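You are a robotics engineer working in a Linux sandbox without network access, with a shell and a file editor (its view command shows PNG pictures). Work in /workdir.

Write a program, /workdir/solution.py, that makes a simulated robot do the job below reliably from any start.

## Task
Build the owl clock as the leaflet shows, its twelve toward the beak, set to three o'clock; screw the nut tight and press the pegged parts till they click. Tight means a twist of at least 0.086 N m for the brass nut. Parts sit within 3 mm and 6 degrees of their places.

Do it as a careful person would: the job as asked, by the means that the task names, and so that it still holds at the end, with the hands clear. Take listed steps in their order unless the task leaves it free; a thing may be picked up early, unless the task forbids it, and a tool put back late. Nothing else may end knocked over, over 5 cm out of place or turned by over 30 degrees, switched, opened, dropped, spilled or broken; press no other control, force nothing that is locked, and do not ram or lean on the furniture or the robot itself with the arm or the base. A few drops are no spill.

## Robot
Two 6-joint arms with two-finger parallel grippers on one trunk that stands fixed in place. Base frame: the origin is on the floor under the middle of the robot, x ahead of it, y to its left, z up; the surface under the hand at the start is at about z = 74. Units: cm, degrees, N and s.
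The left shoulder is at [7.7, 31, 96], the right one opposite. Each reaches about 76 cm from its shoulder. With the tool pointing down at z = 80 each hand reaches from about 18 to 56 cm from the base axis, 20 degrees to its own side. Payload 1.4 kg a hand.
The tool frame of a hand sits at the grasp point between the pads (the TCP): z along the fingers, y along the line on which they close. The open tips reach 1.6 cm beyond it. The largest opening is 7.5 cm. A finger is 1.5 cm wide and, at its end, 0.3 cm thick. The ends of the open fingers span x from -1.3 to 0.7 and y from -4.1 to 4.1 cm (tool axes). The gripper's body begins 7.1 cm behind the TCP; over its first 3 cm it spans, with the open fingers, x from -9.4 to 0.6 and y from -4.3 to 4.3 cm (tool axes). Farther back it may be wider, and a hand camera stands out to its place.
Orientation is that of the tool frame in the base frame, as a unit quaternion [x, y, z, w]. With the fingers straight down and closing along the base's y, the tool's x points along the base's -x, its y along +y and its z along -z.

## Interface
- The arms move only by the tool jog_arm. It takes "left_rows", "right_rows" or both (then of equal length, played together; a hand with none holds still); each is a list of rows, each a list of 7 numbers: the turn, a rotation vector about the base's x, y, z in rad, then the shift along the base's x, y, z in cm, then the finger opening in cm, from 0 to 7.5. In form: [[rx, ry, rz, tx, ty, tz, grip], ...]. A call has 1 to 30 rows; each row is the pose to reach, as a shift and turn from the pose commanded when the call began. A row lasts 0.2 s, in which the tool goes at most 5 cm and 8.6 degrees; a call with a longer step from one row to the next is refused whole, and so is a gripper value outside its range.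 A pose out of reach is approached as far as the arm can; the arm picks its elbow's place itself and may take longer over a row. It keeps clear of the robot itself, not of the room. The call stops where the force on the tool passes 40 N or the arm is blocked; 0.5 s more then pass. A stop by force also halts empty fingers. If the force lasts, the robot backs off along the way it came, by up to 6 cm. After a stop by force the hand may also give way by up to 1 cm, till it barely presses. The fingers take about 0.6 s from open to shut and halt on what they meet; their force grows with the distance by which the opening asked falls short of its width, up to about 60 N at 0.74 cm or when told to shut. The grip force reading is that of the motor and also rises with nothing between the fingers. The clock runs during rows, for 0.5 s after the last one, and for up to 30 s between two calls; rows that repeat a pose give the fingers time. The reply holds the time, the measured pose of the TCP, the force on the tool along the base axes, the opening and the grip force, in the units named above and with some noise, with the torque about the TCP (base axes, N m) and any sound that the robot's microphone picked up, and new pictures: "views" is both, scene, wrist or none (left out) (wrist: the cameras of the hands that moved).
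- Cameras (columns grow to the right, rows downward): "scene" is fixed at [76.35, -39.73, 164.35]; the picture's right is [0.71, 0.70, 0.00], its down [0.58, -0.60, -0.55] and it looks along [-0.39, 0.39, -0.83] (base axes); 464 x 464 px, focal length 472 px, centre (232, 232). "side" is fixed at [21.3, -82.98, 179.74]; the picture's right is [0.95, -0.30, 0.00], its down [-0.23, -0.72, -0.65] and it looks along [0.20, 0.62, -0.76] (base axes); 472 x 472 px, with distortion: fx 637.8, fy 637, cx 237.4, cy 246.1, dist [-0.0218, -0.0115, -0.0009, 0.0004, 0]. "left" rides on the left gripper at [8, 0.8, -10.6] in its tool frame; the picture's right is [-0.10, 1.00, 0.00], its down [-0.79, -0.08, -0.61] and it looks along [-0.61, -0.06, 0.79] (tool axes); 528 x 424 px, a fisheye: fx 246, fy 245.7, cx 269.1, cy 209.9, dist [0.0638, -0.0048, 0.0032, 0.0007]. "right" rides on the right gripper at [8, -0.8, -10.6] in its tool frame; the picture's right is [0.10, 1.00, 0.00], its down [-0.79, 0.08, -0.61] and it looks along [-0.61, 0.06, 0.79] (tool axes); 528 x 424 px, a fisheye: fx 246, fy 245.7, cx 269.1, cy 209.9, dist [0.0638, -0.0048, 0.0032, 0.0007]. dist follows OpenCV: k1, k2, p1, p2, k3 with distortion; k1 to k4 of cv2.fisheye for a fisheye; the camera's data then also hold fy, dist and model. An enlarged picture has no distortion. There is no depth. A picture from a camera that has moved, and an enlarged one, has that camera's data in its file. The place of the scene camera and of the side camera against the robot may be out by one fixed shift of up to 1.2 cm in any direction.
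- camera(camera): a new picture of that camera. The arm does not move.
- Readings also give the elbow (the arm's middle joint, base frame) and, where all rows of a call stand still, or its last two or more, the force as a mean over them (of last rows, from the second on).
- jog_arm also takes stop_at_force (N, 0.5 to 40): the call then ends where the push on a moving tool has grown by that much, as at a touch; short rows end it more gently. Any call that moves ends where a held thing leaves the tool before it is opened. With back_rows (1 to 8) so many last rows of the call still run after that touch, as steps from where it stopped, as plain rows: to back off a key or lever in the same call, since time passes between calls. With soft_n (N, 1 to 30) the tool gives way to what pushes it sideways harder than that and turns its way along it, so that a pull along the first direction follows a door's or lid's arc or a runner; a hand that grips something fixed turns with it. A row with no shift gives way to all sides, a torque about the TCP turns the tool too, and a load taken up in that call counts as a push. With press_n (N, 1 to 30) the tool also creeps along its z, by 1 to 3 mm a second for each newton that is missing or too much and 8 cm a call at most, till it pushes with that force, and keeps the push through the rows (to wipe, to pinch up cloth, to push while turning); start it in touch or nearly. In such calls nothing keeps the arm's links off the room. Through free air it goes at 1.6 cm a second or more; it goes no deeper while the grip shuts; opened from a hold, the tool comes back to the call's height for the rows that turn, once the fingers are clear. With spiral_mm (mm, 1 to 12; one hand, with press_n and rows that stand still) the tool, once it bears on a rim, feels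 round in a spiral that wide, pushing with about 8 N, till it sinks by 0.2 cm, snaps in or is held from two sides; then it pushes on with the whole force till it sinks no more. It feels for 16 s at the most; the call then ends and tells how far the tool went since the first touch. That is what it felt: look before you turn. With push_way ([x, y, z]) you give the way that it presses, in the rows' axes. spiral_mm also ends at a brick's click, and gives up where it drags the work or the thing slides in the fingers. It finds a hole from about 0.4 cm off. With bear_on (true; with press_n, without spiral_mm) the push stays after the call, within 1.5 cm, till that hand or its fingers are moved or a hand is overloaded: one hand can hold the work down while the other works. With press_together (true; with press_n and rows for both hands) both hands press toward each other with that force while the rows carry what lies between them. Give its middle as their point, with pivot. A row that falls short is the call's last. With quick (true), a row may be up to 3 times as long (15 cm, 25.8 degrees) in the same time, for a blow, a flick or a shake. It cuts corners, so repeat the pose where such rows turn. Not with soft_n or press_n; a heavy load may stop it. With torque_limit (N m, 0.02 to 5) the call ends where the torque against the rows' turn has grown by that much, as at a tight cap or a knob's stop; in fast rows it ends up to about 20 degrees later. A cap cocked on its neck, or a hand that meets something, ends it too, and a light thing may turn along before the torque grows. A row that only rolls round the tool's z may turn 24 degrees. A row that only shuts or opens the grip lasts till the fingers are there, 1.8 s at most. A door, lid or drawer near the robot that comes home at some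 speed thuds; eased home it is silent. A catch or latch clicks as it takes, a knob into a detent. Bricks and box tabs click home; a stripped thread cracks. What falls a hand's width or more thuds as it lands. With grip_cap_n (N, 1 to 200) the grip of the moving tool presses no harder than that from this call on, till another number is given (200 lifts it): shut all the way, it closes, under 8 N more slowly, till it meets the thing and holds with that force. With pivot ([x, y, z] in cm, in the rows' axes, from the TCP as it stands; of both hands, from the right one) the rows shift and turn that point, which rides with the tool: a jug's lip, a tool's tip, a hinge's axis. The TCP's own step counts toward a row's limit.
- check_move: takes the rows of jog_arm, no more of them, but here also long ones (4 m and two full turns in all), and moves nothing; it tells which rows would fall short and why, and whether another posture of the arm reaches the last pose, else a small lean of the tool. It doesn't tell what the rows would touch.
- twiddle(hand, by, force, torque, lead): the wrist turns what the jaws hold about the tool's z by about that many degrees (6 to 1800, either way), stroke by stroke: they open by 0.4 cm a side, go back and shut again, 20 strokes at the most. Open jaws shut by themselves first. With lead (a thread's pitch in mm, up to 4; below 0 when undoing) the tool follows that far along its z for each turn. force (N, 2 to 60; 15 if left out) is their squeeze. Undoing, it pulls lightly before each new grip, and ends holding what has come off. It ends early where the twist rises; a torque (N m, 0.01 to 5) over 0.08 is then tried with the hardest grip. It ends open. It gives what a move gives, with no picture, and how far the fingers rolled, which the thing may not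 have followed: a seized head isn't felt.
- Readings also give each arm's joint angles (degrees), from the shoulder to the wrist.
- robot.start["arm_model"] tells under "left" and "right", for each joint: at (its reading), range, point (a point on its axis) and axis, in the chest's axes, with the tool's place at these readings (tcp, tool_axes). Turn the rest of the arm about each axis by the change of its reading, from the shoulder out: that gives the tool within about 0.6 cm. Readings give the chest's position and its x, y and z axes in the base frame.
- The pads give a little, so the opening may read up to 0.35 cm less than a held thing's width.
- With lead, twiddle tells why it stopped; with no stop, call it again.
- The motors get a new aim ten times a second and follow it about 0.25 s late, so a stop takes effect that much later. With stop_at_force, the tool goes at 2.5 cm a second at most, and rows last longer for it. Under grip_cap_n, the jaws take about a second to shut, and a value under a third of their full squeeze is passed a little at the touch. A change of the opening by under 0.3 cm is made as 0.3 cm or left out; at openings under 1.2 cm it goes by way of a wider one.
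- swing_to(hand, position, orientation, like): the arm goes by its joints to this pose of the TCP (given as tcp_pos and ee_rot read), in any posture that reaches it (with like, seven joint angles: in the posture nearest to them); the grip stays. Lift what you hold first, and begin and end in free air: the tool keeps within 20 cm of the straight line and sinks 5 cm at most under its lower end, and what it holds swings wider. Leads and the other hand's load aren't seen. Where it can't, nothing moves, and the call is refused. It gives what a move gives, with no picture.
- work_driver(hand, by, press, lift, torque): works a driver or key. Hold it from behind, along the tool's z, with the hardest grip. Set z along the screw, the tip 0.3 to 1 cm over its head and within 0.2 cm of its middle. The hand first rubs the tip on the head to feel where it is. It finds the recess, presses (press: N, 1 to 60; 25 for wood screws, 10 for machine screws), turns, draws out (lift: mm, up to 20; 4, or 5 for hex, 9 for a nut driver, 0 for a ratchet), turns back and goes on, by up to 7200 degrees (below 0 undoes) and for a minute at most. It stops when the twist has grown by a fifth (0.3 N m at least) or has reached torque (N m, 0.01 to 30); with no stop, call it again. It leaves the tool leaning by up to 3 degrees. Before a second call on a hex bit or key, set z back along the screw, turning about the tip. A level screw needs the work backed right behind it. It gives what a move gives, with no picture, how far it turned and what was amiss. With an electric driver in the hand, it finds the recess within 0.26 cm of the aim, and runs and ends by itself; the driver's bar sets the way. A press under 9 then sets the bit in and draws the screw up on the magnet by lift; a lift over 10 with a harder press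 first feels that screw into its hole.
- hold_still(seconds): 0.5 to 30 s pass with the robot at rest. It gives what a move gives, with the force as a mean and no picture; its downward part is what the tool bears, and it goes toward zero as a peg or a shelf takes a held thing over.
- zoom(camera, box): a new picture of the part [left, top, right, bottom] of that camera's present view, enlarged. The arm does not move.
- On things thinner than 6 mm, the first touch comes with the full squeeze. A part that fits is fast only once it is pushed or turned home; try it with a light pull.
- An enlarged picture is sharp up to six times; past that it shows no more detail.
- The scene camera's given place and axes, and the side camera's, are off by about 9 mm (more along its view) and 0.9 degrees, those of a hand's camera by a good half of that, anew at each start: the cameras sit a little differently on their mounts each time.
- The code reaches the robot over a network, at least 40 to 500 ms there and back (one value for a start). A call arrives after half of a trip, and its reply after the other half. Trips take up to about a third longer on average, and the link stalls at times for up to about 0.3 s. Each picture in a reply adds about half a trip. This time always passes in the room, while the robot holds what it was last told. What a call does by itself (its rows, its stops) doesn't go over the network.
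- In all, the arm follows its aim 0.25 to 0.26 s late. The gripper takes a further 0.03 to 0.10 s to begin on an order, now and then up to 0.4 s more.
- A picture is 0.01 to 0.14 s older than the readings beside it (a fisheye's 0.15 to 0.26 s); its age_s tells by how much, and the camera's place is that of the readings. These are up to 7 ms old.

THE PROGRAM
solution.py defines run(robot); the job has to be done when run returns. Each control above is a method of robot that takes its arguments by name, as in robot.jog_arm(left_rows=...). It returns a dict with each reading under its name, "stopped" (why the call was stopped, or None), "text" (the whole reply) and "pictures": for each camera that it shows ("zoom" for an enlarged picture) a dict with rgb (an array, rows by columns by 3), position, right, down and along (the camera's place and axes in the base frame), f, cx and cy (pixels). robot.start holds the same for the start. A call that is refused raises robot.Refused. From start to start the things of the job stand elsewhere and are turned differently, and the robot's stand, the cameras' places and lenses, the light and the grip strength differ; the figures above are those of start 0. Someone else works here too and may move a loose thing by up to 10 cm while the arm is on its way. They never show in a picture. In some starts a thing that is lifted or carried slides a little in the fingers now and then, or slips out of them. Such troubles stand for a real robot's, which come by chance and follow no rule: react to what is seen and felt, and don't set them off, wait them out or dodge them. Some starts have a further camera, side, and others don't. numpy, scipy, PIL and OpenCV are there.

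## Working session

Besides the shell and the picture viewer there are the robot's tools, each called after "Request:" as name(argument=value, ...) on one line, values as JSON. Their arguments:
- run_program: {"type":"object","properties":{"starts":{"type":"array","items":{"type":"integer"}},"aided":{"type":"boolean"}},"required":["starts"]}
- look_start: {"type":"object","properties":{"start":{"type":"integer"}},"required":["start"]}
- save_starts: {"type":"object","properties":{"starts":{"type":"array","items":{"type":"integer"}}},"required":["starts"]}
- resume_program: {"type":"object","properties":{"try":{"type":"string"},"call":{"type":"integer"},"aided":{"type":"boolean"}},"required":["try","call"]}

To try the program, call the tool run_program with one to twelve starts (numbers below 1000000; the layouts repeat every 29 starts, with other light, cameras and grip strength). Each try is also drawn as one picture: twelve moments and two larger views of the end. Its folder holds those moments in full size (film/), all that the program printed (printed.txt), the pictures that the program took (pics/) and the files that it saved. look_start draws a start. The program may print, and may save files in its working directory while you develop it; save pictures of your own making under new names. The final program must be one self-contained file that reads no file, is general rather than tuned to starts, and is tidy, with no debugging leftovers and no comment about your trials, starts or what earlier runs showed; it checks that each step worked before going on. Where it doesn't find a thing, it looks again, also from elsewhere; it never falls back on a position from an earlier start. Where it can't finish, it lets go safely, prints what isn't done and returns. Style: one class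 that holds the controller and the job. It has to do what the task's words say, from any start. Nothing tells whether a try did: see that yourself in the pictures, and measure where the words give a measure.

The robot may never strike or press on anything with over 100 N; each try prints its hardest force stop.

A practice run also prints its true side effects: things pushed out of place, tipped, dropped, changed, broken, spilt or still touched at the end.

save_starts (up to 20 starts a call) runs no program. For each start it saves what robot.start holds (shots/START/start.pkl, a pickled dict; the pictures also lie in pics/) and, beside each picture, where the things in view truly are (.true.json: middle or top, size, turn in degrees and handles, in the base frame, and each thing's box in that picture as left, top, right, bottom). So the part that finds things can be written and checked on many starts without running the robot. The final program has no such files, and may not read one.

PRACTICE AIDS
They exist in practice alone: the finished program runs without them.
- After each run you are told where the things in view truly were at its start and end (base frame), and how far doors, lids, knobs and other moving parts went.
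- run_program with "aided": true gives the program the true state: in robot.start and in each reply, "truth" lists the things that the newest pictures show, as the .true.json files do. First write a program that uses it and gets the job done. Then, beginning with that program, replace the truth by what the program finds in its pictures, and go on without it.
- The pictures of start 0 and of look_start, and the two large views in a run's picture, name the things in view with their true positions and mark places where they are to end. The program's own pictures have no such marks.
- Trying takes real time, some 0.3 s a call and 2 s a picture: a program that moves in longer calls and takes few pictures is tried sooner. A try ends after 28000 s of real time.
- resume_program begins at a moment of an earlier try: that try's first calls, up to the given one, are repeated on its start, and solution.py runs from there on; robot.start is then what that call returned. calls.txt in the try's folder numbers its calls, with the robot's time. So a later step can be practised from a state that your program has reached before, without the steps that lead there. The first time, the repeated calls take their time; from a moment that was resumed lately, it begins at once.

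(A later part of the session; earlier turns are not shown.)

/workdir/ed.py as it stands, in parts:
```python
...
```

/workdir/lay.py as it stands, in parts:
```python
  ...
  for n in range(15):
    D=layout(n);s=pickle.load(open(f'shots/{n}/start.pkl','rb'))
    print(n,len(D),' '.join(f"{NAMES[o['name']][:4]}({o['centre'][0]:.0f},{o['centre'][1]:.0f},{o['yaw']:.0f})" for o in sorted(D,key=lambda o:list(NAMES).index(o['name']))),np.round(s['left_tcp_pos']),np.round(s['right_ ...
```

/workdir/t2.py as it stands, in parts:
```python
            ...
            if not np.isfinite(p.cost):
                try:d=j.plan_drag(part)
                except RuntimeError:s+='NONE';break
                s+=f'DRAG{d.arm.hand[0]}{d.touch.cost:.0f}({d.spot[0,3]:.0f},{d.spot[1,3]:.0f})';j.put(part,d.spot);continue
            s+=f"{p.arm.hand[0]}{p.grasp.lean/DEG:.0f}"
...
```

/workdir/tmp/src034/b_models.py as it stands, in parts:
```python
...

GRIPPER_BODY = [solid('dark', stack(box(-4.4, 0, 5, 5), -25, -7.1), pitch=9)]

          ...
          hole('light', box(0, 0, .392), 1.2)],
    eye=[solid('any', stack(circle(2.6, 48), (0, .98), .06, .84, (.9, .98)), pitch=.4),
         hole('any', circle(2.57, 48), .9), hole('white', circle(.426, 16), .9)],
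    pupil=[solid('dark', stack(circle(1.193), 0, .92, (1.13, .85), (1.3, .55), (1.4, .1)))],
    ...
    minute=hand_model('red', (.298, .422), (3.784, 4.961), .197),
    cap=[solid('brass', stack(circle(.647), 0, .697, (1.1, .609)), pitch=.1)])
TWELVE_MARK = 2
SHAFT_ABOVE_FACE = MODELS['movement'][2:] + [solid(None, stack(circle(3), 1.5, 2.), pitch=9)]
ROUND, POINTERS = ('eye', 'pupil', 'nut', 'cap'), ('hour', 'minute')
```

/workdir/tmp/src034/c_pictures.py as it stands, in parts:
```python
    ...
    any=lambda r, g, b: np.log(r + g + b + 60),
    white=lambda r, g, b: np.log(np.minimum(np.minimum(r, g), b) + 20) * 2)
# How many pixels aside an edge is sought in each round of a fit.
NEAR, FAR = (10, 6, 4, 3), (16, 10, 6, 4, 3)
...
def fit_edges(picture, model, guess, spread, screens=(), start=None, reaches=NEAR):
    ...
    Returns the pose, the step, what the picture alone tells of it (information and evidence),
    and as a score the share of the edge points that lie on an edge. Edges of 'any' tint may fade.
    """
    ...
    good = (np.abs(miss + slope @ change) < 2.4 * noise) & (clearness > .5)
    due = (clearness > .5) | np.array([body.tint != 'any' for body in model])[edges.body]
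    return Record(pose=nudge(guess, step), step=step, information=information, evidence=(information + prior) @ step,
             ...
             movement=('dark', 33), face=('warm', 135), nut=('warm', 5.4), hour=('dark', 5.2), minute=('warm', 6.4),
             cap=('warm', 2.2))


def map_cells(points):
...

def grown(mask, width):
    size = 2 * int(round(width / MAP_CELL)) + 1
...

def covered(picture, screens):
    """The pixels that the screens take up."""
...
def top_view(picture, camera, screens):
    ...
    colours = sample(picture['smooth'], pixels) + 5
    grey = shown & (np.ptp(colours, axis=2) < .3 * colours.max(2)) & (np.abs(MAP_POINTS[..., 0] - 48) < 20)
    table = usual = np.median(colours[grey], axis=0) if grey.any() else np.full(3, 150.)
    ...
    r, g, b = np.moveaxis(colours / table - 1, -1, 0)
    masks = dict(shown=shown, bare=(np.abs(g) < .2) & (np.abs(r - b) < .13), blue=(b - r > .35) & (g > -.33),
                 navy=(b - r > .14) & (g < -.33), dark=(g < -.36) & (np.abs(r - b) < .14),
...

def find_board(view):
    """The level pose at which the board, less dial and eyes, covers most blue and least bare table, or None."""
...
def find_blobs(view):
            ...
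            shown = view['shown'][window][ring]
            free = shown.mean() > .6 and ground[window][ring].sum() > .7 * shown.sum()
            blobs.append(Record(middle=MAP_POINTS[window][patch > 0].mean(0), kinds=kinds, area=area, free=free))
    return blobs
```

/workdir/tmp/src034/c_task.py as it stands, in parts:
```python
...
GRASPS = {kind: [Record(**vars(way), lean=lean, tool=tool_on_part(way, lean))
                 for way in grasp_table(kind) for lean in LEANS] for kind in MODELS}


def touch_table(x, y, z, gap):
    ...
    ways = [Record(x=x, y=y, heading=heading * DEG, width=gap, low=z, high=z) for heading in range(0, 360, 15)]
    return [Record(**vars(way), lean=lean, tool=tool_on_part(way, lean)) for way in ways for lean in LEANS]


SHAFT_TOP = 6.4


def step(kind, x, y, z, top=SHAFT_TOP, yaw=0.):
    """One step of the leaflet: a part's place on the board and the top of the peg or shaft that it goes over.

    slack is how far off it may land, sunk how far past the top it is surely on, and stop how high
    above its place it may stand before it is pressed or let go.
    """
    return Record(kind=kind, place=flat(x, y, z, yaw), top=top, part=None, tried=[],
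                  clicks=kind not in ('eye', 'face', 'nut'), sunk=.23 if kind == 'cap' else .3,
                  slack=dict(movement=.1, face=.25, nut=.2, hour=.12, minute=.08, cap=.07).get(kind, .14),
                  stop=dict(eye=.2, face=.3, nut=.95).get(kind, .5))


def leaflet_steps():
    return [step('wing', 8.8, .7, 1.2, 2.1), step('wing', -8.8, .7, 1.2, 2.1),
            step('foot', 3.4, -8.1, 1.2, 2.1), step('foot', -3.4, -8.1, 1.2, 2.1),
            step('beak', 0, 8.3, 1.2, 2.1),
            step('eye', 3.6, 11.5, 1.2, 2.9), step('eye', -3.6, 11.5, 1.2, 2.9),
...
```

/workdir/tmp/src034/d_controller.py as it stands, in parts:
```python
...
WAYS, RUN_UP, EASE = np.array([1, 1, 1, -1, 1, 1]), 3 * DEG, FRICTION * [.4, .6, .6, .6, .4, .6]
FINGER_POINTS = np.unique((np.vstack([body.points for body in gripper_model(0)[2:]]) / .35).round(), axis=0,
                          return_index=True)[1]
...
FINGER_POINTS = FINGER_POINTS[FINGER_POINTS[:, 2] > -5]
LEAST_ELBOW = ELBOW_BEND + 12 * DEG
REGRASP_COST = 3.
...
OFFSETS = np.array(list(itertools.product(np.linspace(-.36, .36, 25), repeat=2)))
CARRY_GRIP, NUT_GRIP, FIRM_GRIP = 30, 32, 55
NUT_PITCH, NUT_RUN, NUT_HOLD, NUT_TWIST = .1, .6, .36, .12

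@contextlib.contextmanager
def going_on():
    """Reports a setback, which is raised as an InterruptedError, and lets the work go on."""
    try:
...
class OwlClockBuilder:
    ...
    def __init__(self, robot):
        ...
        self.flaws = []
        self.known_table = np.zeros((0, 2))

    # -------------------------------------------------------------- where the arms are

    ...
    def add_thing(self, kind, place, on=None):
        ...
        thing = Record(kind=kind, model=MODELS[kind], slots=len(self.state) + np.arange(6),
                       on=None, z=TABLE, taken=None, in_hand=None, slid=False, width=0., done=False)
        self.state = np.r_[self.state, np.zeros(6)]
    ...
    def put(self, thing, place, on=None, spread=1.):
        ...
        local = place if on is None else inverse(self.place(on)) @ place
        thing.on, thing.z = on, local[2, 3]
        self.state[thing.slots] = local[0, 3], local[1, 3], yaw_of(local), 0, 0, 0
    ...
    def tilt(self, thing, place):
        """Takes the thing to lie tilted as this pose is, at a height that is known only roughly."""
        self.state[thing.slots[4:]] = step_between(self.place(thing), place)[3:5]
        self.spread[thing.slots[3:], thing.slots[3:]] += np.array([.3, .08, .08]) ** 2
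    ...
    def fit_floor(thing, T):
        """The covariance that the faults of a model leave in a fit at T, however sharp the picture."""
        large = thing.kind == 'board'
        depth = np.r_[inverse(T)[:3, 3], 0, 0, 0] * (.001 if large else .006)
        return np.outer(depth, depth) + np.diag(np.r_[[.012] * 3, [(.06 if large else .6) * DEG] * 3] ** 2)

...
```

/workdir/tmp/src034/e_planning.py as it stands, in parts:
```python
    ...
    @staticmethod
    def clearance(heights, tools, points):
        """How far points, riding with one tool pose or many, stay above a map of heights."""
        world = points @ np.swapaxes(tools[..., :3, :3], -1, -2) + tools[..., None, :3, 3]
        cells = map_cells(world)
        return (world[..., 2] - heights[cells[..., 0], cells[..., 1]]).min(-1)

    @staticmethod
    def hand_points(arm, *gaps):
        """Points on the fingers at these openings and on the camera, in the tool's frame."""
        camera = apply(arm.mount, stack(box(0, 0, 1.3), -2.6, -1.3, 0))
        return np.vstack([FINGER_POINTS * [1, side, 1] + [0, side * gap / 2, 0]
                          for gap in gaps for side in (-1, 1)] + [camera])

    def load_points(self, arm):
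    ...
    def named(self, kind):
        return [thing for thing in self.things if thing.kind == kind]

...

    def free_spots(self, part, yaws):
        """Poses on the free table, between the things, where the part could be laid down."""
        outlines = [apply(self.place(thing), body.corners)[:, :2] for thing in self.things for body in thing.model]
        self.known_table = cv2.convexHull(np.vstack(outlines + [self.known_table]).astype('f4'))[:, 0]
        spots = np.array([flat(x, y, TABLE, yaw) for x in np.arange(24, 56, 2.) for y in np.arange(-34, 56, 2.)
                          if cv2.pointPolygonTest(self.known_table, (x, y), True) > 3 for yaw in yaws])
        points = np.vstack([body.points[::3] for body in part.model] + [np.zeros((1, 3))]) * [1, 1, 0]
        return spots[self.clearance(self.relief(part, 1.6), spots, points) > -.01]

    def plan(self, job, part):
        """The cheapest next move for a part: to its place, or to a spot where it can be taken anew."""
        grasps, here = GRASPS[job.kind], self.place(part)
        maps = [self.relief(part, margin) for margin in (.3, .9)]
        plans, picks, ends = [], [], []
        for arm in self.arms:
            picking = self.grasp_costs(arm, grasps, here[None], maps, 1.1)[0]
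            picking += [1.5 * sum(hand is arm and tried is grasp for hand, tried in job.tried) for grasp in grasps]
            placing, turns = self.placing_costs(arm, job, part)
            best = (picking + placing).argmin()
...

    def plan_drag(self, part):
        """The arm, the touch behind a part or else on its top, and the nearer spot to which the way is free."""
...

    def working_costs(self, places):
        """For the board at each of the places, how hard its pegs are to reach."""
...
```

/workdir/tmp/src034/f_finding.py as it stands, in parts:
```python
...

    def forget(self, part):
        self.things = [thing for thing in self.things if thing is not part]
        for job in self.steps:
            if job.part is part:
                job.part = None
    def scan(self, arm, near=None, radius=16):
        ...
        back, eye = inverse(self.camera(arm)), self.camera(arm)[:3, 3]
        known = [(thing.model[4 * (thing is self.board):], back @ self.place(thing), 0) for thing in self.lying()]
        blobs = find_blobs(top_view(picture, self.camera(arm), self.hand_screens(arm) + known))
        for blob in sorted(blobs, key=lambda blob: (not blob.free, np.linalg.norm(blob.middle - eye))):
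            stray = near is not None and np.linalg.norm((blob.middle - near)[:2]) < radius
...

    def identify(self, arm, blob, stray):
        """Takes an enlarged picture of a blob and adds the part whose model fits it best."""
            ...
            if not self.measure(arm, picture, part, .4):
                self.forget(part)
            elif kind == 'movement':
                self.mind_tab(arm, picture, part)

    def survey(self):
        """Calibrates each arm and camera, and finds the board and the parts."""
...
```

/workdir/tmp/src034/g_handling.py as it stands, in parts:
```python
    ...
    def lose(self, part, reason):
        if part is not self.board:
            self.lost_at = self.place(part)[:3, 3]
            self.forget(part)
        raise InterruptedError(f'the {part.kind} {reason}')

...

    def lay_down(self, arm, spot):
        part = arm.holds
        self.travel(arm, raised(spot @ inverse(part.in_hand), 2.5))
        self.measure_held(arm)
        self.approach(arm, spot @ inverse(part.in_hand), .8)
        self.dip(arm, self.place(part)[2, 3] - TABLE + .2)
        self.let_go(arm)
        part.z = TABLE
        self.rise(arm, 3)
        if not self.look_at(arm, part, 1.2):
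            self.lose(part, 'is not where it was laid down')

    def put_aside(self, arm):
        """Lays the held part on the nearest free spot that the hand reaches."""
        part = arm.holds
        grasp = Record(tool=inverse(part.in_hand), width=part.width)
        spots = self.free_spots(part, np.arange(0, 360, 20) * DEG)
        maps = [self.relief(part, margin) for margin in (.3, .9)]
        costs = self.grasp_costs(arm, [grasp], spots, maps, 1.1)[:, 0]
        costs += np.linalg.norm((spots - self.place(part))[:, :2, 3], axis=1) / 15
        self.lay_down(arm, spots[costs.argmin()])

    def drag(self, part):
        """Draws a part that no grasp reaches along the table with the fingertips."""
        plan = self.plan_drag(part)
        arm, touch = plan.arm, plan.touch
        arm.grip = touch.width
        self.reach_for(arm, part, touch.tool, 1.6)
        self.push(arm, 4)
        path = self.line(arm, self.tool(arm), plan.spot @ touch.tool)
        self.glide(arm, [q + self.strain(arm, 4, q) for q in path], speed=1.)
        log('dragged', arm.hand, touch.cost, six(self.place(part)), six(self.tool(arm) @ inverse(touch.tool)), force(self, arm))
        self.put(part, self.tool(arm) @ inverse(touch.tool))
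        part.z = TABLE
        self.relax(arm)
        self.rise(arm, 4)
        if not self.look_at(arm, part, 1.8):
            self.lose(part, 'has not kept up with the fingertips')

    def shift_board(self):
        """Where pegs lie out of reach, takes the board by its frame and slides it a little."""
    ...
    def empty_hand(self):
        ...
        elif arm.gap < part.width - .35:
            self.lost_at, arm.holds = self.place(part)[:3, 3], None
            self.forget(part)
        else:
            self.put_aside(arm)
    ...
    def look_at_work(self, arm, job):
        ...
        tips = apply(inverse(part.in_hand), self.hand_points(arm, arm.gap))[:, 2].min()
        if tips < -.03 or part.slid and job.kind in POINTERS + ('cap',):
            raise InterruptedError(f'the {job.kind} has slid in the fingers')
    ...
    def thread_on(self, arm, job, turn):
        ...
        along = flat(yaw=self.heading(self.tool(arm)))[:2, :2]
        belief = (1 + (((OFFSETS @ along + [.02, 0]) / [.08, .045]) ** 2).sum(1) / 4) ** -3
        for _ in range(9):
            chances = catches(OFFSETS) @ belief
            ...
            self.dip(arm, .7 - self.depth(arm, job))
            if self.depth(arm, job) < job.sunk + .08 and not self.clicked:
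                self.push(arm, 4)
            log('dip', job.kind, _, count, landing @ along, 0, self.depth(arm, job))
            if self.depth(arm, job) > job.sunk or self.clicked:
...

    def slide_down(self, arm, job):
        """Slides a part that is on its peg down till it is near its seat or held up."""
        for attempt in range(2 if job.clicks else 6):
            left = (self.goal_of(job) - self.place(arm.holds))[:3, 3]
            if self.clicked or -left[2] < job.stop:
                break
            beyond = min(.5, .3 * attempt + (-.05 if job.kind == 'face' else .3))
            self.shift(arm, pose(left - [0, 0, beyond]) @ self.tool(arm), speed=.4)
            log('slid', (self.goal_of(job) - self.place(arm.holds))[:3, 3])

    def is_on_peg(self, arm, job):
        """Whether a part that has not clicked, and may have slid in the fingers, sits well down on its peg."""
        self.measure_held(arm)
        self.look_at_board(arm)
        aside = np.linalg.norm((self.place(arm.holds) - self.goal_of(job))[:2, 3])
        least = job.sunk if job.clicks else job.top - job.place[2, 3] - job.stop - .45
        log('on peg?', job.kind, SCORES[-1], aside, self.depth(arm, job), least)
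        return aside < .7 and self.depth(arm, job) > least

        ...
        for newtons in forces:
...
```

```bash
cd /workdir && cat > tmp/e1.py <<'E'
from ed import *
B,P,T,D,E_,F,G,H=[f'src/{n}.py' for n in 'b_models c_pictures c_task d_controller e_planning f_finding g_handling h_job'.split()]
# ---- models
sub(B,("""    eye=[solid('any', stack(circle(2.6, 48), (0, .98), .06, .84, (.9, .98)), pitch=.4),
         hole('any', circle(2.57, 48), .9), hole('white', circle(.426, 16), .9)],""",
"""    eye=[solid('any', stack(circle(2.6, 48), (0, .977), .06, .84, (.9, .977)), pitch=.4),
         hole('shade', circle(2.605, 48), .84), hole('white', circle(.436, 16), .9)],"""),
("circle(.647), 0, .697","circle(.652), 0, .697"),
("""ROUND, POINTERS = ('eye', 'pupil', 'nut', 'cap'), ('hour', 'minute')
""","""FACE_COLOURS = [solid('white', stack(circle(6.), 0, .38), pitch=9), MODELS['face'][TWELVE_MARK],
                *[solid('warm', stack(oval(x, y, .5, n=6), 0, 1.4), pitch=9) for x, y in circle(5.8, 48)]]
WAIST = .45


def fallen(kind, bore, quarters):
    \"\"\"A pupil or cap, turned by quarters about its waist, so that its dome points along x or down.\"\"\"
    body, = MODELS[kind]
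    T = spin(1, quarters * np.pi / 2) @ flat(z=-WAIST)
    T = raised(T, -apply(T, body.corners)[:, 2].min())
    return [solid(body.tint, apply(T, body.corners), pitch=.15),
            solid('shade', apply(T, stack(circle(bore, 16), -.02, -.01)), pitch=.1, opaque=False)]


FALLEN = {f'{state} {kind}': fallen(kind, bore, quarters) for kind, bore in (('pupil', .435), ('cap', .2))
          for state, quarters in (('toppled', 1), ('overturned', 2))}
MODELS |= FALLEN
ROUND, POINTERS = ('eye', 'pupil', 'nut', 'cap', 'overturned pupil', 'overturned cap'), ('hour', 'minute')


def own_kind(kind):
    \"\"\"The kind of part, however it lies.\"\"\"
    return kind.split()[-1]
"""))
sub(T,("""for kind in MODELS}
""","""for kind in MODELS if kind not in FALLEN}


def waist_grasp(kind, heading, lean, cost=0.):
    \"\"\"A grasp of a pupil or cap so near the fingertips that they stay off the table at any lean.\"\"\"
    corners = MODELS[kind][0].corners
    top = corners[:, 2].max()
    height = top / 2 if 'toppled' in kind else top - WAIST if 'overturned' in kind else WAIST
    return Record(width=np.ptp(corners[:, 1]), low=0., high=height + .3, lean=lean * DEG, cost=cost,
                  tool=upright(0, 0, height, heading * DEG, lean * DEG) @ pose((-.27, 0, -1.24)))


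# A fallen part turns by a quarter when it is taken with the first lean and laid down with the second.
RIGHTING_LEANS = -39, 51
GRASPS |= {kind: [waist_grasp(kind, heading, lean, 4 * (lean > 0))
                  for heading in range(0, 360, 15 if kind in ROUND else 180)
                  for lean in (RIGHTING_LEANS[0], 8, 24, 39) if kind in ROUND or heading == 0 or lean > 0]
           for kind in FALLEN}
"""),
("""    return [Record(**vars(way), lean=lean, tool=tool_on_part(way, lean)) for way in ways for lean in LEANS]

""","""    return [Record(**vars(way), lean=lean, tool=tool_on_part(way, lean)) for way in ways for lean in LEANS]


def finger_points(*gaps):
    \"\"\"Points on the fingers at these openings, in the tool's frame.\"\"\"
    return np.vstack([FINGER_POINTS * [1, side, 1] + [0, side * gap / 2, 0] for gap in gaps for side in (-1, 1)])


def drag_touches(model, way):
    \"\"\"Ways to slide a part in a direction of its own frame: with the fingers behind it, or their tips in a hole.\"\"\"
    along = flat(*middle_of(model), 0, way + np.pi)
    behind, aside, up = apply(inverse(along), np.vstack([body.points for body in model])).T
    touches = [touch for touch in touch_table(0, 0, .1, 1.) if abs(np.sin(touch.heading)) < .8]
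    for touch in touches:
        x, _, z = apply(touch.tool, finger_points(touch.width)).T
        offset = behind[np.abs(aside) < 1].max() + max(.45 - x[z < .4].min(), -x[z < up.max()].min())
        touch.tool, touch.cost = along @ flat(offset) @ touch.tool, 3 * abs(np.sin(touch.heading))
    holes = [body.middle - [0, 0, .1] for body in model if body.lines == 'hole' and body.radius < .7]
    return touches + [Record(**vars(touch), cost=8.) for middle in holes for touch in touch_table(*middle, 0.)[1::3]
                      if touch.lean > 20 * DEG]

"""),
("part=None, tried=[],","part=None, tried=[], drags=[],"))
s=open(D).read();i=s.index("FINGER_POINTS = np.unique");k=s.index("LEAST_ELBOW =");s=s[:i]+s[k:];open(D,'w').write(s)
sub(B,("""GRIPPER_BODY = [""","""def thinned(points, pitch):
    return points[np.unique((points / pitch).round(), axis=0, return_index=True)[1]]


FINGER_POINTS = thinned(np.vstack([body.points[body.points[:, 2] > -5] for body in gripper_model(0)[2:]]), .35)
GRIPPER_FRONT = np.linspace([-9.4, -4.3, -7.1], [-9.4, 4.3, -7.1], 9)
GRIPPER_BODY = ["""))
# ---- pictures
sub(P,("""    white=lambda r, g, b: np.log(np.minimum(np.minimum(r, g), b) + 20) * 2)
""","""    shade=lambda r, g, b: -np.log(r + g + b + 60),
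    white=lambda r, g, b: np.log(np.minimum(np.minimum(r, g), b) + 20) * 2)
FADING = 'any', 'shade'
"""),
("Edges of 'any' tint may fade.","Edges of some tints may fade."),
("body.tint != 'any' for","body.tint not in FADING for"))
between(P,"def covered(picture, screens):","    grey = shown &",'''def covered(picture, screens, colour=None):
    """The pixels that the screens take up, or their solids of one colour."""
    mask = np.zeros(picture['rgb'].shape[:2], 'u1')
    for model, place, _ in screens:
        for body in model:
            points = apply(place, np.vstack([body.points, body.corners]))
            points = points[points[:, 2] > .5]
            if len(points) > 2 and colour in (None, TINT_COLOURS.get(body.tint, body.tint)):
                cv2.fillConvexPoly(mask, cv2.convexHull(project(picture, points).astype('i4')), 255)
    return cv2.dilate(mask, np.ones((7, 7)))


def top_view(picture, camera, screens, known=()):
    """Maps of where the picture shows, past the screens, bare table and colours other than the known things'."""
    points = apply(inverse(camera), MAP_POINTS)
    pixels = project(picture, points)
    clear = inside(picture, points) & (sample(covered(picture, screens), pixels) == 0)
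    clear &= np.linalg.norm(points, axis=2) < 64
    shown = clear & (sample(covered(picture, known), pixels) == 0)
    colours = sample(picture['smooth'], pixels) + 5
''')
between(P,"    masks = dict(shown=shown,","def find_board(view)",'''    ground = dict(shown=shown, bare=(np.abs(g) < .2) & (np.abs(r - b) < .13), blue=(b - r > .35) & (g > -.33))
    parts = dict(navy=(b - r > .14) & (g < -.33), dark=(g < -.36) & (np.abs(r - b) < .14),
                 white=np.minimum(r, b) > .21, warm=r - b > .2)
    return ({name: (mask & shown).astype('u1') for name, mask in ground.items()}
            | {name: (mask & clear & (sample(covered(picture, known, name), pixels) == 0)).astype('u1')
               for name, mask in parts.items()})


''')
sub(P,("""             cap=('warm', 2.2))
""","""             cap=('warm', 2.2))
TINT_COLOURS = dict(brass='warm', red='warm', any='white')
"""),
("""            free = shown.mean() > .6 and ground[window][ring].sum() > .7 * shown.sum()
""","""            free = (shown.mean() > .6 and ground[window][ring].sum() > .7 * shown.sum()
                    and view['shown'][window][patch > 0].mean() > .6)
"""))
# ---- controller
sub(D,("on=None, z=TABLE, taken=None,","on=None, z=TABLE, tilted=False, taken=None,"),
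("in_hand=None, slid=False, width=0., done=False)","in_hand=None, slid=False, width=0., done=False)"),
("thing.on, thing.z = on, local[2, 3]","thing.on, thing.z, thing.tilted = on, local[2, 3], False"),
("""        self.state[thing.slots[4:]] = step_between""","""        thing.tilted = True
        self.state[thing.slots[4:]] = step_between"""),
("""        large = thing.kind == 'board'
        depth = np.r_[inverse(T)[:3, 3], 0, 0, 0] * (.001 if large else .006)
""","""        large = thing.kind == 'board'
        depth = np.r_[inverse(T)[:3, 3], 0, 0, 0] * (.001 if large else max(.006, .012 / thing.model[0].radius))
"""),
("""        self.known_table = np.zeros((0, 2))
""","""        self.known_table = np.zeros((0, 2))
        self.bad_spots = np.zeros((0, 2))
"""),
("CARRY_GRIP, NUT_GRIP","JIGGLE = np.array([[0, 0, 0], [0, 0, 0], [1, 0, 0], [-1, 0, 0], [0, 1, 0], [0, -1, 0]]) * .1\nCARRY_GRIP, NUT_GRIP"))
# ---- planning
sub(E_,("""    def clearance(heights, tools, points):
        \"\"\"How far points, riding with one tool pose or many, stay above a map of heights.\"\"\"
        world = points @ np.swapaxes(tools[..., :3, :3], -1, -2) + tools[..., None, :3, 3]
        cells = map_cells(world)
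        return (world[..., 2] - heights[cells[..., 0], cells[..., 1]]).min(-1)
""","""    def gaps(heights, tools, points):
        \"\"\"How far points, riding with one tool pose or many, stay above a map of heights.\"\"\"
        world = points @ np.swapaxes(tools[..., :3, :3], -1, -2) + tools[..., None, :3, 3]
        cells = map_cells(world)
        return world[..., 2] - heights[cells[..., 0], cells[..., 1]]

    def clearance(self, heights, tools, points):
        return self.gaps(heights, tools, points).min(-1)
"""),
("""        \"\"\"Points on the fingers at these openings and on the camera, in the tool's frame.\"\"\"
        camera = apply(arm.mount, stack(box(0, 0, 1.3), -2.6, -1.3, 0))
        return np.vstack([FINGER_POINTS * [1, side, 1] + [0, side * gap / 2, 0]
                          for gap in gaps for side in (-1, 1)] + [camera])
""","""        \"\"\"Points on the fingers at these openings, on the gripper's body and on the camera, in the tool's frame.\"\"\"
        return np.vstack([finger_points(*gaps), GRIPPER_FRONT, apply(arm.mount, stack(box(0, 0, 1.3), -2.6, -1.3, 0))])
"""),
("if thing.kind == kind]","if own_kind(thing.kind) == kind]"),
("""                          if cv2.pointPolygonTest(self.known_table, (x, y), True) > 3 for yaw in yaws])
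""","""                          if cv2.pointPolygonTest(self.known_table, (x, y), True) > 3
                          and np.all(np.linalg.norm(self.bad_spots - [x, y], axis=1) > 6) for yaw in yaws])
"""),
("""    def plan(self, job, part):
        \"\"\"The cheapest next move for a part: to its place, or to a spot where it can be taken anew.\"\"\"
        grasps, here = GRASPS[job.kind], self.place(part)
        maps = [self.relief(part, margin) for margin in (.3, .9)]
        plans, picks, ends = [], [], []
        for arm in self.arms:
            picking = self.grasp_costs(arm, grasps, here[None], maps, 1.1)[0]
            picking += [1.5 * sum(hand is arm and tried is grasp for hand, tried in job.tried) for grasp in grasps]
""","""    def surroundings(self, part):
        \"\"\"The maps of heights that a hand at a part must and should keep clear of.\"\"\"
        return [self.relief(part, margin) for margin in (.3, .9)]

    def picking_costs(self, arm, job, part, maps):
        \"\"\"What each grasp costs where the part lies. At a tilted one, a fingertip may graze the ground.\"\"\"
        grasps, here = GRASPS[part.kind], raised(self.place(part), .3 * part.tilted)
        tries = [sum(hand is arm and tried is grasp for hand, tried in job.tried) for grasp in grasps]
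        return self.grasp_costs(arm, grasps, here[None], maps, 1.1)[0] + 1.5 * np.array(tries)

    def plan(self, job, part):
        \"\"\"The cheapest next move for a part: to its place, or to a spot where it can be taken anew.\"\"\"
        if part.kind in FALLEN:
            return min((self.plan_righting(arm, job, part) for arm in self.arms), key=lambda plan: plan.cost)
        grasps, here, maps = GRASPS[job.kind], self.place(part), self.surroundings(part)
        plans, picks, ends = [], [], []
        for arm in self.arms:
            picking = self.picking_costs(arm, job, part, maps)
"""))
between(E_,"    def plan_drag(self, part):","    def working_costs",'''    def plan_righting(self, arm, job, part):
        """The move that turns a fallen part by a quarter toward upright, or else lays it better for that."""
        maps, toppled = self.surroundings(part), 'toppled ' + job.kind
        picking = self.picking_costs(arm, job, part, maps) + [grasp.cost for grasp in GRASPS[part.kind]]
        grasp = end = GRASPS[part.kind][picking.argmin()]
        if grasp.lean < 0:
            end = waist_grasp(job.kind if part.kind == toppled else toppled, 0, RIGHTING_LEANS[1])
        spots = self.free_spots(part, np.arange(0, 360, 20) * DEG)
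        costs = self.grasp_costs(arm, [end, GRASPS[toppled][0]], raised(spots, .2), maps, 1.1).sum(1)
        costs += np.linalg.norm((spots - self.place(part))[:, :2, 3], axis=1) / 30
        return Record(cost=picking.min() + costs.min(), arm=arm, part=part, grasp=grasp,
                      spot=spots[costs.argmin()] @ end.tool @ inverse(grasp.tool))

    def plan_drag(self, job, part):
        """The arm, the touch and the free way by which a part is best slid to where it can be taken, or None."""
        here, grasps, maps = self.place(part), GRASPS[part.kind], self.surroundings(part)
        footprint = np.vstack([body.points[::3] for body in part.model]) * [1, 1, 0]
        bare, plans = self.relief(part, 0), []
        for way in np.arange(0, 360, 20) * DEG:
            spots = np.array([pose(length * flat(yaw=way)[:3, 0]) @ here for length in range(15)])
            overlaps = (self.gaps(bare, spots, footprint) < -.3).sum(1)
            spots = spots[np.logical_and.accumulate(overlaps <= overlaps[0] + 1)][::2]
            if len(spots) < 2:
                continue
            ease = np.min([np.minimum((self.grasp_costs(arm, grasps, raised(spots, .3 * part.tilted), maps, 1.1)
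                                       + self.fitting_costs(grasps) / 3).min(1),
                                      8 + np.linalg.norm(spots[:, :2, 3] - arm.shoulder[:2], axis=1) / 8)
                           for arm in self.arms], axis=0)
            ends = 2 * ease + .2 * np.arange(len(spots)) + 4 * sum(abs(wrap(way - tried)) < .5 for tried in job.drags)
            ends[2:] += 2 * np.logical_or.accumulate(self.clearance(maps[1], spots[2:], footprint) < -.3)
            touches = drag_touches(part.model, way - yaw_of(here))
            for arm in self.arms:
                costs = np.maximum.accumulate(self.grasp_costs(arm, touches, spots, maps, 0)) + ends[:, None]
                costs = costs[1:] + [touch.cost for touch in touches]
                spot, touch = np.unravel_index(costs.argmin(), costs.shape)
                plans.append(Record(cost=costs.min(), arm=arm, touch=touches[touch], way=way, spot=spots[spot + 1]))
        return min((plan for plan in plans if np.isfinite(plan.cost)), key=lambda plan: plan.cost, default=None)

''')
# ---- finding
sub(F,("""    def forget(self, part):
""","""    def forget(self, part):
        \"\"\"Gives up the knowledge of a part, but for the place near which to look for it.\"\"\"
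        self.lost_at = self.place(part)[:3, 3]
"""),
("""        known = [(thing.model[4 * (thing is self.board):], back @ self.place(thing), 0) for thing in self.lying()]
        blobs = find_blobs(top_view(picture, self.camera(arm), self.hand_screens(arm) + known))
""","""        models = dict(board=MODELS['board'][4:], face=FACE_COLOURS)
        known = [(models.get(thing.kind, thing.model), back @ self.place(thing), 0) for thing in self.lying()]
        blobs = find_blobs(top_view(picture, self.camera(arm), self.hand_screens(arm), known))
"""))
between(F,"    def identify(self","    def survey(self)",'''    def supports(self, eye, point):
        """The heights of the tops that the line of sight to a point on the table passes closely over."""
        heights, disc = self.relief(margin=0), stack(np.vstack([circle(1.6, 14), circle(.8, 6)]), 0)
        levels = [z for z in np.unique(heights).tolist()
                  if (np.abs(self.gaps(heights, flat(*sighted(eye, point, z), z), disc)) < .02).mean() > .2]
        return levels or [TABLE]

    def fit_kind(self, arm, picture, blob, kind, z, level, span):
        """Fits a kind of part to a blob, as lying level at a height or tilted near it, and rates the fit."""
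        camera, screens, model = self.camera(arm), self.hand_screens(arm), MODELS[kind]
        guess = inverse(camera) @ flat(*(sighted(camera[:3, 3], blob.middle, z) - middle_of(model)), z)
        turns = [0.] if kind in ROUND else np.arange(0, 360, 8) * DEG
        start = search_plane(picture, model, guess, span, turns, screens)
        spread = np.r_[.5, .5, (.2, .01, .01) if level else (.5, .15, .15), 1e-3 if kind in ROUND else .15]
        fit = fit_edges(picture, model, start, np.diag(spread ** 2), screens, None, NEAR if level else FAR)
        merit = fit.score + level * (.14 - .15 * abs(fit.step[2]))
        if kind in FALLEN:
            merit += .3 * fit.good[fit.edges.body == 1].sum() / 16 - .12
        note('  kind', kind, z, level, fit.score, merit, fit.step / UNITS)
        return Record(merit=merit, score=fit.score, kind=kind, z=z, level=level, place=camera @ fit.pose)

    def identify(self, arm, blob, stray):
        """Takes an enlarged picture of a blob and adds the part whose model fits it best."""
        picture = self.snap(arm, blob.middle + stack(circle(np.sqrt(blob.area) * .7 + 2 + 2 * stray), 0))
        levels = self.supports(self.camera(arm)[:3, 3], blob.middle)
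        kinds, rests = blob.kinds, [(z, True) for z in levels]
        if stray:
            kinds = kinds + [kind for kind in FALLEN if own_kind(kind) in kinds and self.missing(own_kind(kind))]
            rests += [(levels[0] + rise, False) for rise in (.5, 1.6)]
        best = max((self.fit_kind(arm, picture, blob, kind, z, level, 1.4 + stray)
                    for kind in kinds for z, level in rests), key=lambda fit: fit.merit)
        kind, found = own_kind(best.kind), best.place
        log('blob', blob.middle[:2], round(blob.area, 1), stray, best.kind, best.score, best.level, np.array(levels), six(found))
        if (best.score < .6 or not self.missing(kind)
                or any(np.linalg.norm((self.place(other) - found)[:2, 3]) < 2.3 for other in self.named(kind))):
            return
        x, y, _ = apply(inverse(self.place(self.board)), found[:3, 3])
        on_board = min((plate.planes @ [x, y, .6, 1]).max() for plate in self.board.model[:4]) < 0
        sure = best.level and len(levels) == 1
        place = flat(*found[:2, 3], best.z if sure else max(TABLE, found[2, 3]), yaw_of(found))
        part = self.add_thing(best.kind, place, self.board if on_board else None)
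        if not sure:
            self.tilt(part, found)
        if not self.measure(arm, picture, part, .4):
            self.things.pop()
        elif kind == 'movement':
            self.mind_tab(arm, picture, part)

''')
sub(P,("""def grown(mask""","""def sighted(eye, point, z):
    \"\"\"Where a part that rests at a height lies, if a map of the table shows it at a point.\"\"\"
    return (point + (eye - point) * (z - TABLE) / (eye[2] - point[2]))[:2]


def grown(mask"""))
# ---- handling
sub(G,("""            self.lost_at = self.place(part)[:3, 3]
            self.forget(part)
        raise""","""            self.forget(part)
        raise"""),
("""            self.lost_at, arm.holds = self.place(part)[:3, 3], None
            self.forget(part)
""","""            self.forget(part)
            arm.holds = None
"""))
between(G,"    def lay_down(self","    def shift_board",'''    def lay_down(self, arm, spot):
        """Lays the held part down at a spot. One that was fallen, or doesn't show there, has to be found anew."""
        part, bad_spots = arm.holds, self.bad_spots
        self.bad_spots = np.vstack([bad_spots, spot[:2, 3]])
        self.travel(arm, raised(spot @ inverse(part.in_hand), 2.5))
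        self.measure_held(arm)
        self.approach(arm, spot @ inverse(part.in_hand), .8)
        self.dip(arm, (self.place(part) - spot)[2, 3] + .2)
        self.let_go(arm)
        part.z, self.bad_spots = TABLE, bad_spots
        self.rise(arm, 3)
        if part.kind in FALLEN or not self.look_at(arm, part, 1.2):
            self.forget(part)

    def put_aside(self, arm):
        """Lays the held part on the nearest free spot that the hand reaches, to be examined anew."""
        part = arm.holds
        grasp = Record(tool=inverse(part.in_hand), width=part.width)
        spots = self.free_spots(part, np.arange(0, 360, 20) * DEG)
        costs = self.grasp_costs(arm, [grasp], raised(spots, .2), self.surroundings(part), 1.1)[:, 0]
        costs += np.linalg.norm((spots - self.place(part))[:, :2, 3], axis=1) / 15
        self.lay_down(arm, spots[costs.argmin()])
        self.forget(part)

    def drag(self, job, part):
        """Slides a part that no grasp reaches along with the fingertips."""
        plan = self.plan_drag(job, part) or self.lose(part, 'is out of reach')
        arm, touch, z = plan.arm, plan.touch, self.place(part)[2, 3]
        job.drags.append(plan.way)
        arm.grip = touch.width
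        self.reach_for(arm, part, touch.tool, 1.6)
        self.push(arm, 4)
        path = self.line(arm, self.tool(arm), plan.spot @ touch.tool)
        self.glide(arm, [q + self.strain(arm, 4, q) for q in path], speed=1.)
        log('dragged', arm.hand, touch.cost, touch.lean / DEG, six(self.place(part)), six(self.tool(arm) @ inverse(touch.tool)), force(self, arm))
        moved = self.tool(arm) @ inverse(touch.tool)
        self.put(part, flat(*moved[:2, 3], z, yaw_of(moved)), part.on)
        self.relax(arm)
        self.rise(arm, 4)
        if not self.look_at(arm, part, 1.8):
            self.lose(part, 'has not kept up with the fingertips')

''')
sub(G,("if tips < -.03 or","if tips < -.15 or"),
("/ [.08, .045]) ** 2).sum(1) / 4) ** -3\n        for _ in range(9):","/ [.09, .06]) ** 2).sum(1) / 4) ** -3\n        for _ in range(12):"),
("""            if self.depth(arm, job) < job.sunk + .08 and not self.clicked:
                self.push(arm, 4)
""","""            for newtons, least in ((4, -1), (9, .13)):
                if least < self.depth(arm, job) < job.sunk + .08 and not self.clicked:
                    self.push(arm, newtons)
"""),
("""                return
            belief =""","""                return
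            if self.depth(arm, job) > .13:
                self.shift(arm, raised(self.tool(arm), 1), speed=.5)
            belief ="""))
between(G,"    def slide_down(self","    def is_on_peg",'''    def slide_down(self, arm, job):
        """Slides a part down its peg till it is near its seat. Where the shaft catches it, it is jiggled."""
        def way_left():
            return (self.goal_of(job) - self.place(arm.holds))[:3, 3]

        for attempt, aside in enumerate(JIGGLE if job.top > 6 else JIGGLE[:2]):
            if self.clicked or -way_left()[2] < job.stop:
                break
            if attempt and job.top > 6:
                self.shift(arm, raised(self.tool(arm), .3), speed=.3)
            beyond = min(.5, .3 * attempt + (-.05 if job.kind == 'face' else .3))
            self.shift(arm, pose(way_left() + aside - [0, 0, beyond]) @ self.tool(arm), speed=.4)
            log('slid', way_left())
        return -way_left()[2] < job.stop

    def drive_home(self, arm, job):
        """Slides the held part down its peg and presses it till it clicks, unless it is caught on the shaft."""
        if (self.slide_down(arm, job) or job.top < 6) and job.clicks and not self.clicked:
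            self.set_grip(arm, 0, grip_cap_n=FIRM_GRIP)
            self.press_home(arm, (5, 9, 13, 17, 21, 25)[:4 if job.kind in POINTERS else 6])

''')
# ---- job
sub(H,("""        plan = min((self.plan(job, part) for part in self.named(job.kind) if not part.done), key=lambda plan: plan.cost)
""","""        parts = [part for part in self.named(job.kind) if not part.done]
        parts = [part for part in parts if part.on] or parts
        plan = min((self.plan(job, part) for part in parts), key=lambda plan: plan.cost)
"""),
("self.drag(plan.part)","self.drag(job, plan.part)"),
("""        self.slide_down(plan.arm, job)
        if job.clicks and not self.clicked:
            self.set_grip(plan.arm, 0, grip_cap_n=FIRM_GRIP)
            self.press_home(plan.arm, (5, 9, 13, 17, 21, 25)[:4 if job.kind in POINTERS else 6])
""","""        self.drive_home(plan.arm, job)
"""),
("""            self.measure_held(arm)
        self.relax(arm)
""","""            self.measure_held(arm)
        if job.clicks:
            self.drive_home(arm, job)
        self.relax(arm)
"""),
("log('plan', job.kind,","log('plan', plan.part.kind,"),
("for _ in range(14):","for _ in range(20):"))
E
python tmp/e1.py && sed -i 's/d=j.plan_drag(part)/d=j.plan_drag(job,part)/; s/{d.touch.cost:.0f}(/{d.touch.cost:.0f}L{d.touch.lean\/DEG:.0f}(/' t2.py && python build.py && python t2.py 0 3 6 7 12
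```

```text
unused globals []
lines 2185 long []
160
[0] working cost 1.26
0 17 wing:r16=2.9 wing:r0(36,-8)l8=0.1 foot:r24(54,-20)r8=0.1 foot:r8=0.1 beak:r0(36,-10)l8=0.1 eye:l16=1.3 eye:r0(34,-12)l8=0.1 pupil:r39(42,-4)l8=0.1 pupil:l39(54,26)l8=0.1 movement:l8=0.1 face:l8=0.1 nut:l0=0.3 hour:l39(54,28)l8=0.3 minute:l0=0.8 cap:l8=1.6
[0] working cost 1.82
3 6 wing:r16=2.9 wing:r24(34,-10)l8=0.1 foot:r8=1.1 foot:r0(34,-12)l8=0.1 beak:l8=0.4 eye:l0=0.4 eye:r0(36,-10)l8=0.1 pupil:l0=0.4 pupil:r0(34,-12)l8=0.1 movement:l8=0.1 face:l8=0.1 nut:l0=0.3 hour:l0=0.3 minute:l8=0.1 cap:l8=1.6
[0] working cost 6.76
6 11 wing:r8=0.1 wing:DRAGr0L45(56,-24)r0(38,-14)l16=2.6 foot:r32(52,-12)r8=0.1 foot:r8=0.1 beak:l8=1.9 eye:r0(38,-12)l16=2.5 eye:r0(38,-8)l8=0.2 pupil:r0(40,-10)l16=2.8 pupil:r45(40,-8)l0=0.3 movement:l8=3.1 face:l8=0.1 nut:l0=0.3 hour:l24(50,54)l8=1.6 minute:l8=0.1 cap:l8=1.6
[0] working cost 6.64
7 10 wing:l8(44,2)l8=0.1 wing:r0(36,-10)l8=0.1 foot:r24(46,2)l8=0.1 foot:l8=0.1 beak:l16=1.5 eye:r0(42,-8)l16=2.0 eye:r39(48,2)l0=0.5 pupil:r24(50,2)l16=2.2 pupil:r0(40,-8)l0=0.7 movement:l8=0.1 face:l8=0.1 nut:l51(52,48)l0=0.3 hour:l8=2.7 minute:l39(54,38)l8=0.1 cap:l39(54,32)l8=0.1
[0] working cost 14.9
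12 7 wing:r0(40,-16)l32=10.5 wing:r51(54,-34)r8=0.1 foot:r8=0.6 foot:r8=0.1 beak:r0(36,-10)l8=0.1 eye:r45(34,-8)l8=0.1 eye:r39(34,-8)l8=0.1 pupil:r0(36,-10)l8=0.1 pupil:l16=1.3 movement:l8=0.6 face:l0=1.3 nut:l8=0.3 hour:l0=3.3 minute:l0=0.8 cap:l0=2.0
```

```bash
cd /workdir && cat > tmp/e2.py <<'E'
from ed import *
B,P,T,D,E_,F,G,H=[f'src/{n}.py' for n in 'b_models c_pictures c_task d_controller e_planning f_finding g_handling h_job'.split()]
between(E_,"    def free_spots(self","    def surroundings",'''    def free_spots(self, part, yaws):
        """Poses on the table, between the things, where the part could be laid down, and if possible none failed."""
        outlines = [apply(self.place(thing), body.corners)[:, :2] for thing in self.things for body in thing.model]
        self.known_table = cv2.convexHull(np.vstack(outlines + [self.known_table]).astype('f4'))[:, 0]
        spots = np.array([flat(x, y, TABLE, yaw) for x in np.arange(24, 56, 2.) for y in np.arange(-34, 56, 2.)
                          if cv2.pointPolygonTest(self.known_table, (x, y), True) > 3 for yaw in yaws])
        points = np.vstack([body.points[::3] for body in part.model] + [np.zeros((1, 3))]) * [1, 1, 0]
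        free = self.clearance(self.relief(part, 1.6), spots, points) > -.01
        good = free & np.all(np.linalg.norm(spots[:, None, :2, 3] - self.bad_spots, axis=2) > 6, axis=1)
        return spots[good if good.any() else free]

''')
sub(H,("with contextlib.suppress(InterruptedError, RuntimeError, self.robot.Refused):","with contextlib.suppress(*TROUBLES, self.robot.Refused):"),
("except (InterruptedError, RuntimeError, self.robot.Refused) as","except (*TROUBLES, self.robot.Refused) as"))
sub(D,("""

@contextlib.contextmanager""","""TROUBLES = InterruptedError, RuntimeError, ValueError, IndexError


@contextlib.contextmanager"""))
E
python tmp/e2.py && python build.py && cat > t22.py <<'E'
"Monte Carlo: a part dropped close to other things; does planning find a way?"
from dev import *
from lay import layout
import dev
dev.log=dev.note=lambda *a:None
rng=np.random.default_rng(int(sys.argv[1]));N=int(sys.argv[2]);tot=blocked=0
while tot<N:
    n=rng.integers(15);k=rng.integers(15)
    j=OwlClockBuilder(Record(start=pickle.load(open(f'shots/{n}/start.pkl','rb'))))
    for t in layout(n):j.add_thing(NAMES[t['name']],truepose(t))
    j.board=j.named('board')[0]
    for job in j.steps[:k]:
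        part=[p for p in j.named(job.kind) if not p.done][0];j.put(part,j.goal_of(job),j.board);part.done=True;job.part=part
    job=j.steps[k];part=[p for p in j.named(job.kind) if not p.done][0];H=j.relief(part,0);foot=np.vstack([b.points for b in part.model])*[1,1,0]
    a,b=j.place(part)[:2,3],j.goal_of(job)[:2,3]
    for _ in range(200):
        xy=a+(b-a)*rng.uniform(0,1)+rng.normal(size=2)*3;T=flat(*xy,TABLE,rng.uniform(0,6.28));g=j.gaps(H,T,foot)
        if np.ptp(g)<.02:break
    else:continue
    T=raised(T,-g.min());j.put(part,T,j.board if T[2,3]>75 else None);tot+=1
    if any(np.isfinite(j.picking_costs(arm,job,part,j.surroundings(part))).any() for arm in j.arms):continue
    blocked+=1;s='';t0=time.time()
    for r in range(3):
        d=j.plan_drag(job,part)
        if d is None:s+=' NONE';break
        s+=f' {d.arm.hand[0]} c{d.cost:.0f} t{d.touch.cost:.0f} L{d.touch.lean/DEG:.0f} h{d.touch.heading/DEG:.0f} len{np.linalg.norm((d.spot-j.place(part))[:2,3]):.0f}';j.put(part,d.spot,part.on);job.drags.append(d.way)
        if any(np.isfinite(j.picking_costs(arm,job,part,j.surroundings(part))).any() for arm in j.arms):s+=' ok';break
    print(n,job.kind,six(T)[[0,1,2,5]],s,round(time.time()-t0),flush=True)
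print(tot,blocked)
E
(timeout 500 python t22.py 1 120 > tmp/a.txt 2>&1 &  timeout 500 python t22.py 2 120 > tmp/b.txt 2>&1; wait); cat tmp/a.txt tmp/b.txt
```

```text
unused globals []
lines 2187 long []
12 wing [  67.8   -33.46   74.   -172.1 ]  r c1 t0 L45 h0 len12 ok 1
2 pupil [ 48.37   0.33  74.   -41.55]  NONE 1
120 2
13 wing [ 40.07   0.58  74.   -44.17]  l c0 t0 L0 h0 len2 ok 1
12 wing [ 66.89 -28.12  74.    31.55]  r c1 t0 L45 h0 len12 ok 1
120 2
```

```bash
cd /workdir && sed -i 's/        if np.ptp(g)<.02:break/        if np.ptp(g)<.02 and np.ptp(j.gaps(H2,T,foot))>.3:break/; s/;foot=np.vstack/;H2=j.relief(part,.4);foot=np.vstack/; s/k=rng.integers(15)$/k=rng.integers(15)/' t22.py && (timeout 550 python t22.py 3 150 > tmp/a.txt 2>&1 &  timeout 550 python t22.py 4 150 > tmp/b.txt 2>&1; wait); cat tmp/a.txt tmp/b.txt
```

```text
1 minute [ 63.02  23.45  74.   102.72]  l c9 t8 L45 h210 len10 ok 1
6 foot [ 29.78  11.09  74.   105.11]  r c1 t0 L16 h0 len8 ok 1
8 wing [ 41.43  26.36  74.   -52.66]  l c1 t0 L0 h180 len8 ok 2
6 foot [  37.46   -5.4    74.   -118.71]  l c2 t0 L8 h0 len4 ok 0
10 pupil [ 55.15  -0.79  74.   162.87]  NONE 1
10 nut [40.55 10.94 75.2  91.81]  l c8 t8 L32 h180 len4 ok 0
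2 wing [ 27.61 -10.95  74.   138.26]  r c0 t0 L0 h0 len2 ok 1
9 wing [ 52.93  -3.65  74.   -76.85]  r c2 t0 L32 h0 len6 ok 1
10 cap [  51.     22.87   74.   -162.16]  NONE 2
12 wing [ 41.43 -20.38  74.    25.5 ]  r c0 t0 L0 h0 len4 ok 1
13 wing [ 31.21  -1.85  74.   101.51]  l c0 t0 L0 h0 len2 ok 1
6 cap [  47.26   19.4    74.   -164.07]  NONE 1
10 wing [  44.68   -3.21   74.   -127.17]  l c1 t0 L24 h0 len8 ok 1
7 nut [  47.24   23.16   77.16 -109.47]  l c8 t8 L39 h15 len2 ok 1
13 cap [45.57 17.27 77.16 -6.97]  NONE 0
1 pupil [ 63.48  12.82  75.2  -29.39]  NONE 1
7 wing [45.75 12.8  75.2  93.68]  l c0 t0 L16 h0 len4 ok 1
7 cap [  47.82   17.34   77.16 -159.2 ]  NONE 1
13 cap [ 42.98  19.46  77.16 -15.24]  NONE 1
150 19
10 nut [44.97 17.04 75.2  44.03]  l c8 t8 L51 h315 len4 ok 1
14 wing [  36.45   -4.62   74.   -121.45]  l c2 t0 L0 h180 len2 ok 0
2 wing [ 42.08 -11.35  74.   -15.58]  r c0 t0 L0 h0 len4 ok 1
8 foot [  34.64   14.01   74.   -152.8 ]  l c2 t0 L0 h0 len4 ok 1
14 foot [  22.75    7.87   74.   -137.06]  l c28 t2 L0 h45 len2 l c29 t2 L0 h315 len2 l c31 t2 L0 h45 len2 2
2 wing [36.1  -2.47 74.   66.46]  l c1 t0 L16 h0 len6 ok 1
0 pupil [ 52.12  12.75  75.2  -91.83]  NONE 1
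6 pupil [  60.8     4.95   74.   -126.78]  NONE 1
5 cap [ 44.06  25.43  75.2  -54.68]  NONE 1
2 pupil [  48.17    8.36   75.2  -117.21]  NONE 1
12 wing [ 50.47 -12.35  74.    64.78]  l c2 t0 L39 h180 len2 ok 0
8 wing [  49.64   27.17   74.   -105.85]  l c0 t0 L0 h180 len4 ok 1
0 cap [ 44.97  13.55  75.2  119.29]  NONE 0
9 hour [44.33 16.82 74.   28.67]  l c8 t8 L24 h30 len2 ok 1
3 pupil [  49.73   11.38   75.2  -140.43]  NONE 1
1 hour [ 45.55  23.89  74.   -62.08]  l c2 t0 L8 h180 len6 ok 2
3 beak [ 43.84  14.11  75.2  -49.61]  r c7 t2 L51 h45 len2 ok 0
10 wing [  47.54   -3.7    74.   -107.71]  l c1 t0 L32 h0 len6 ok 1
150 18
```

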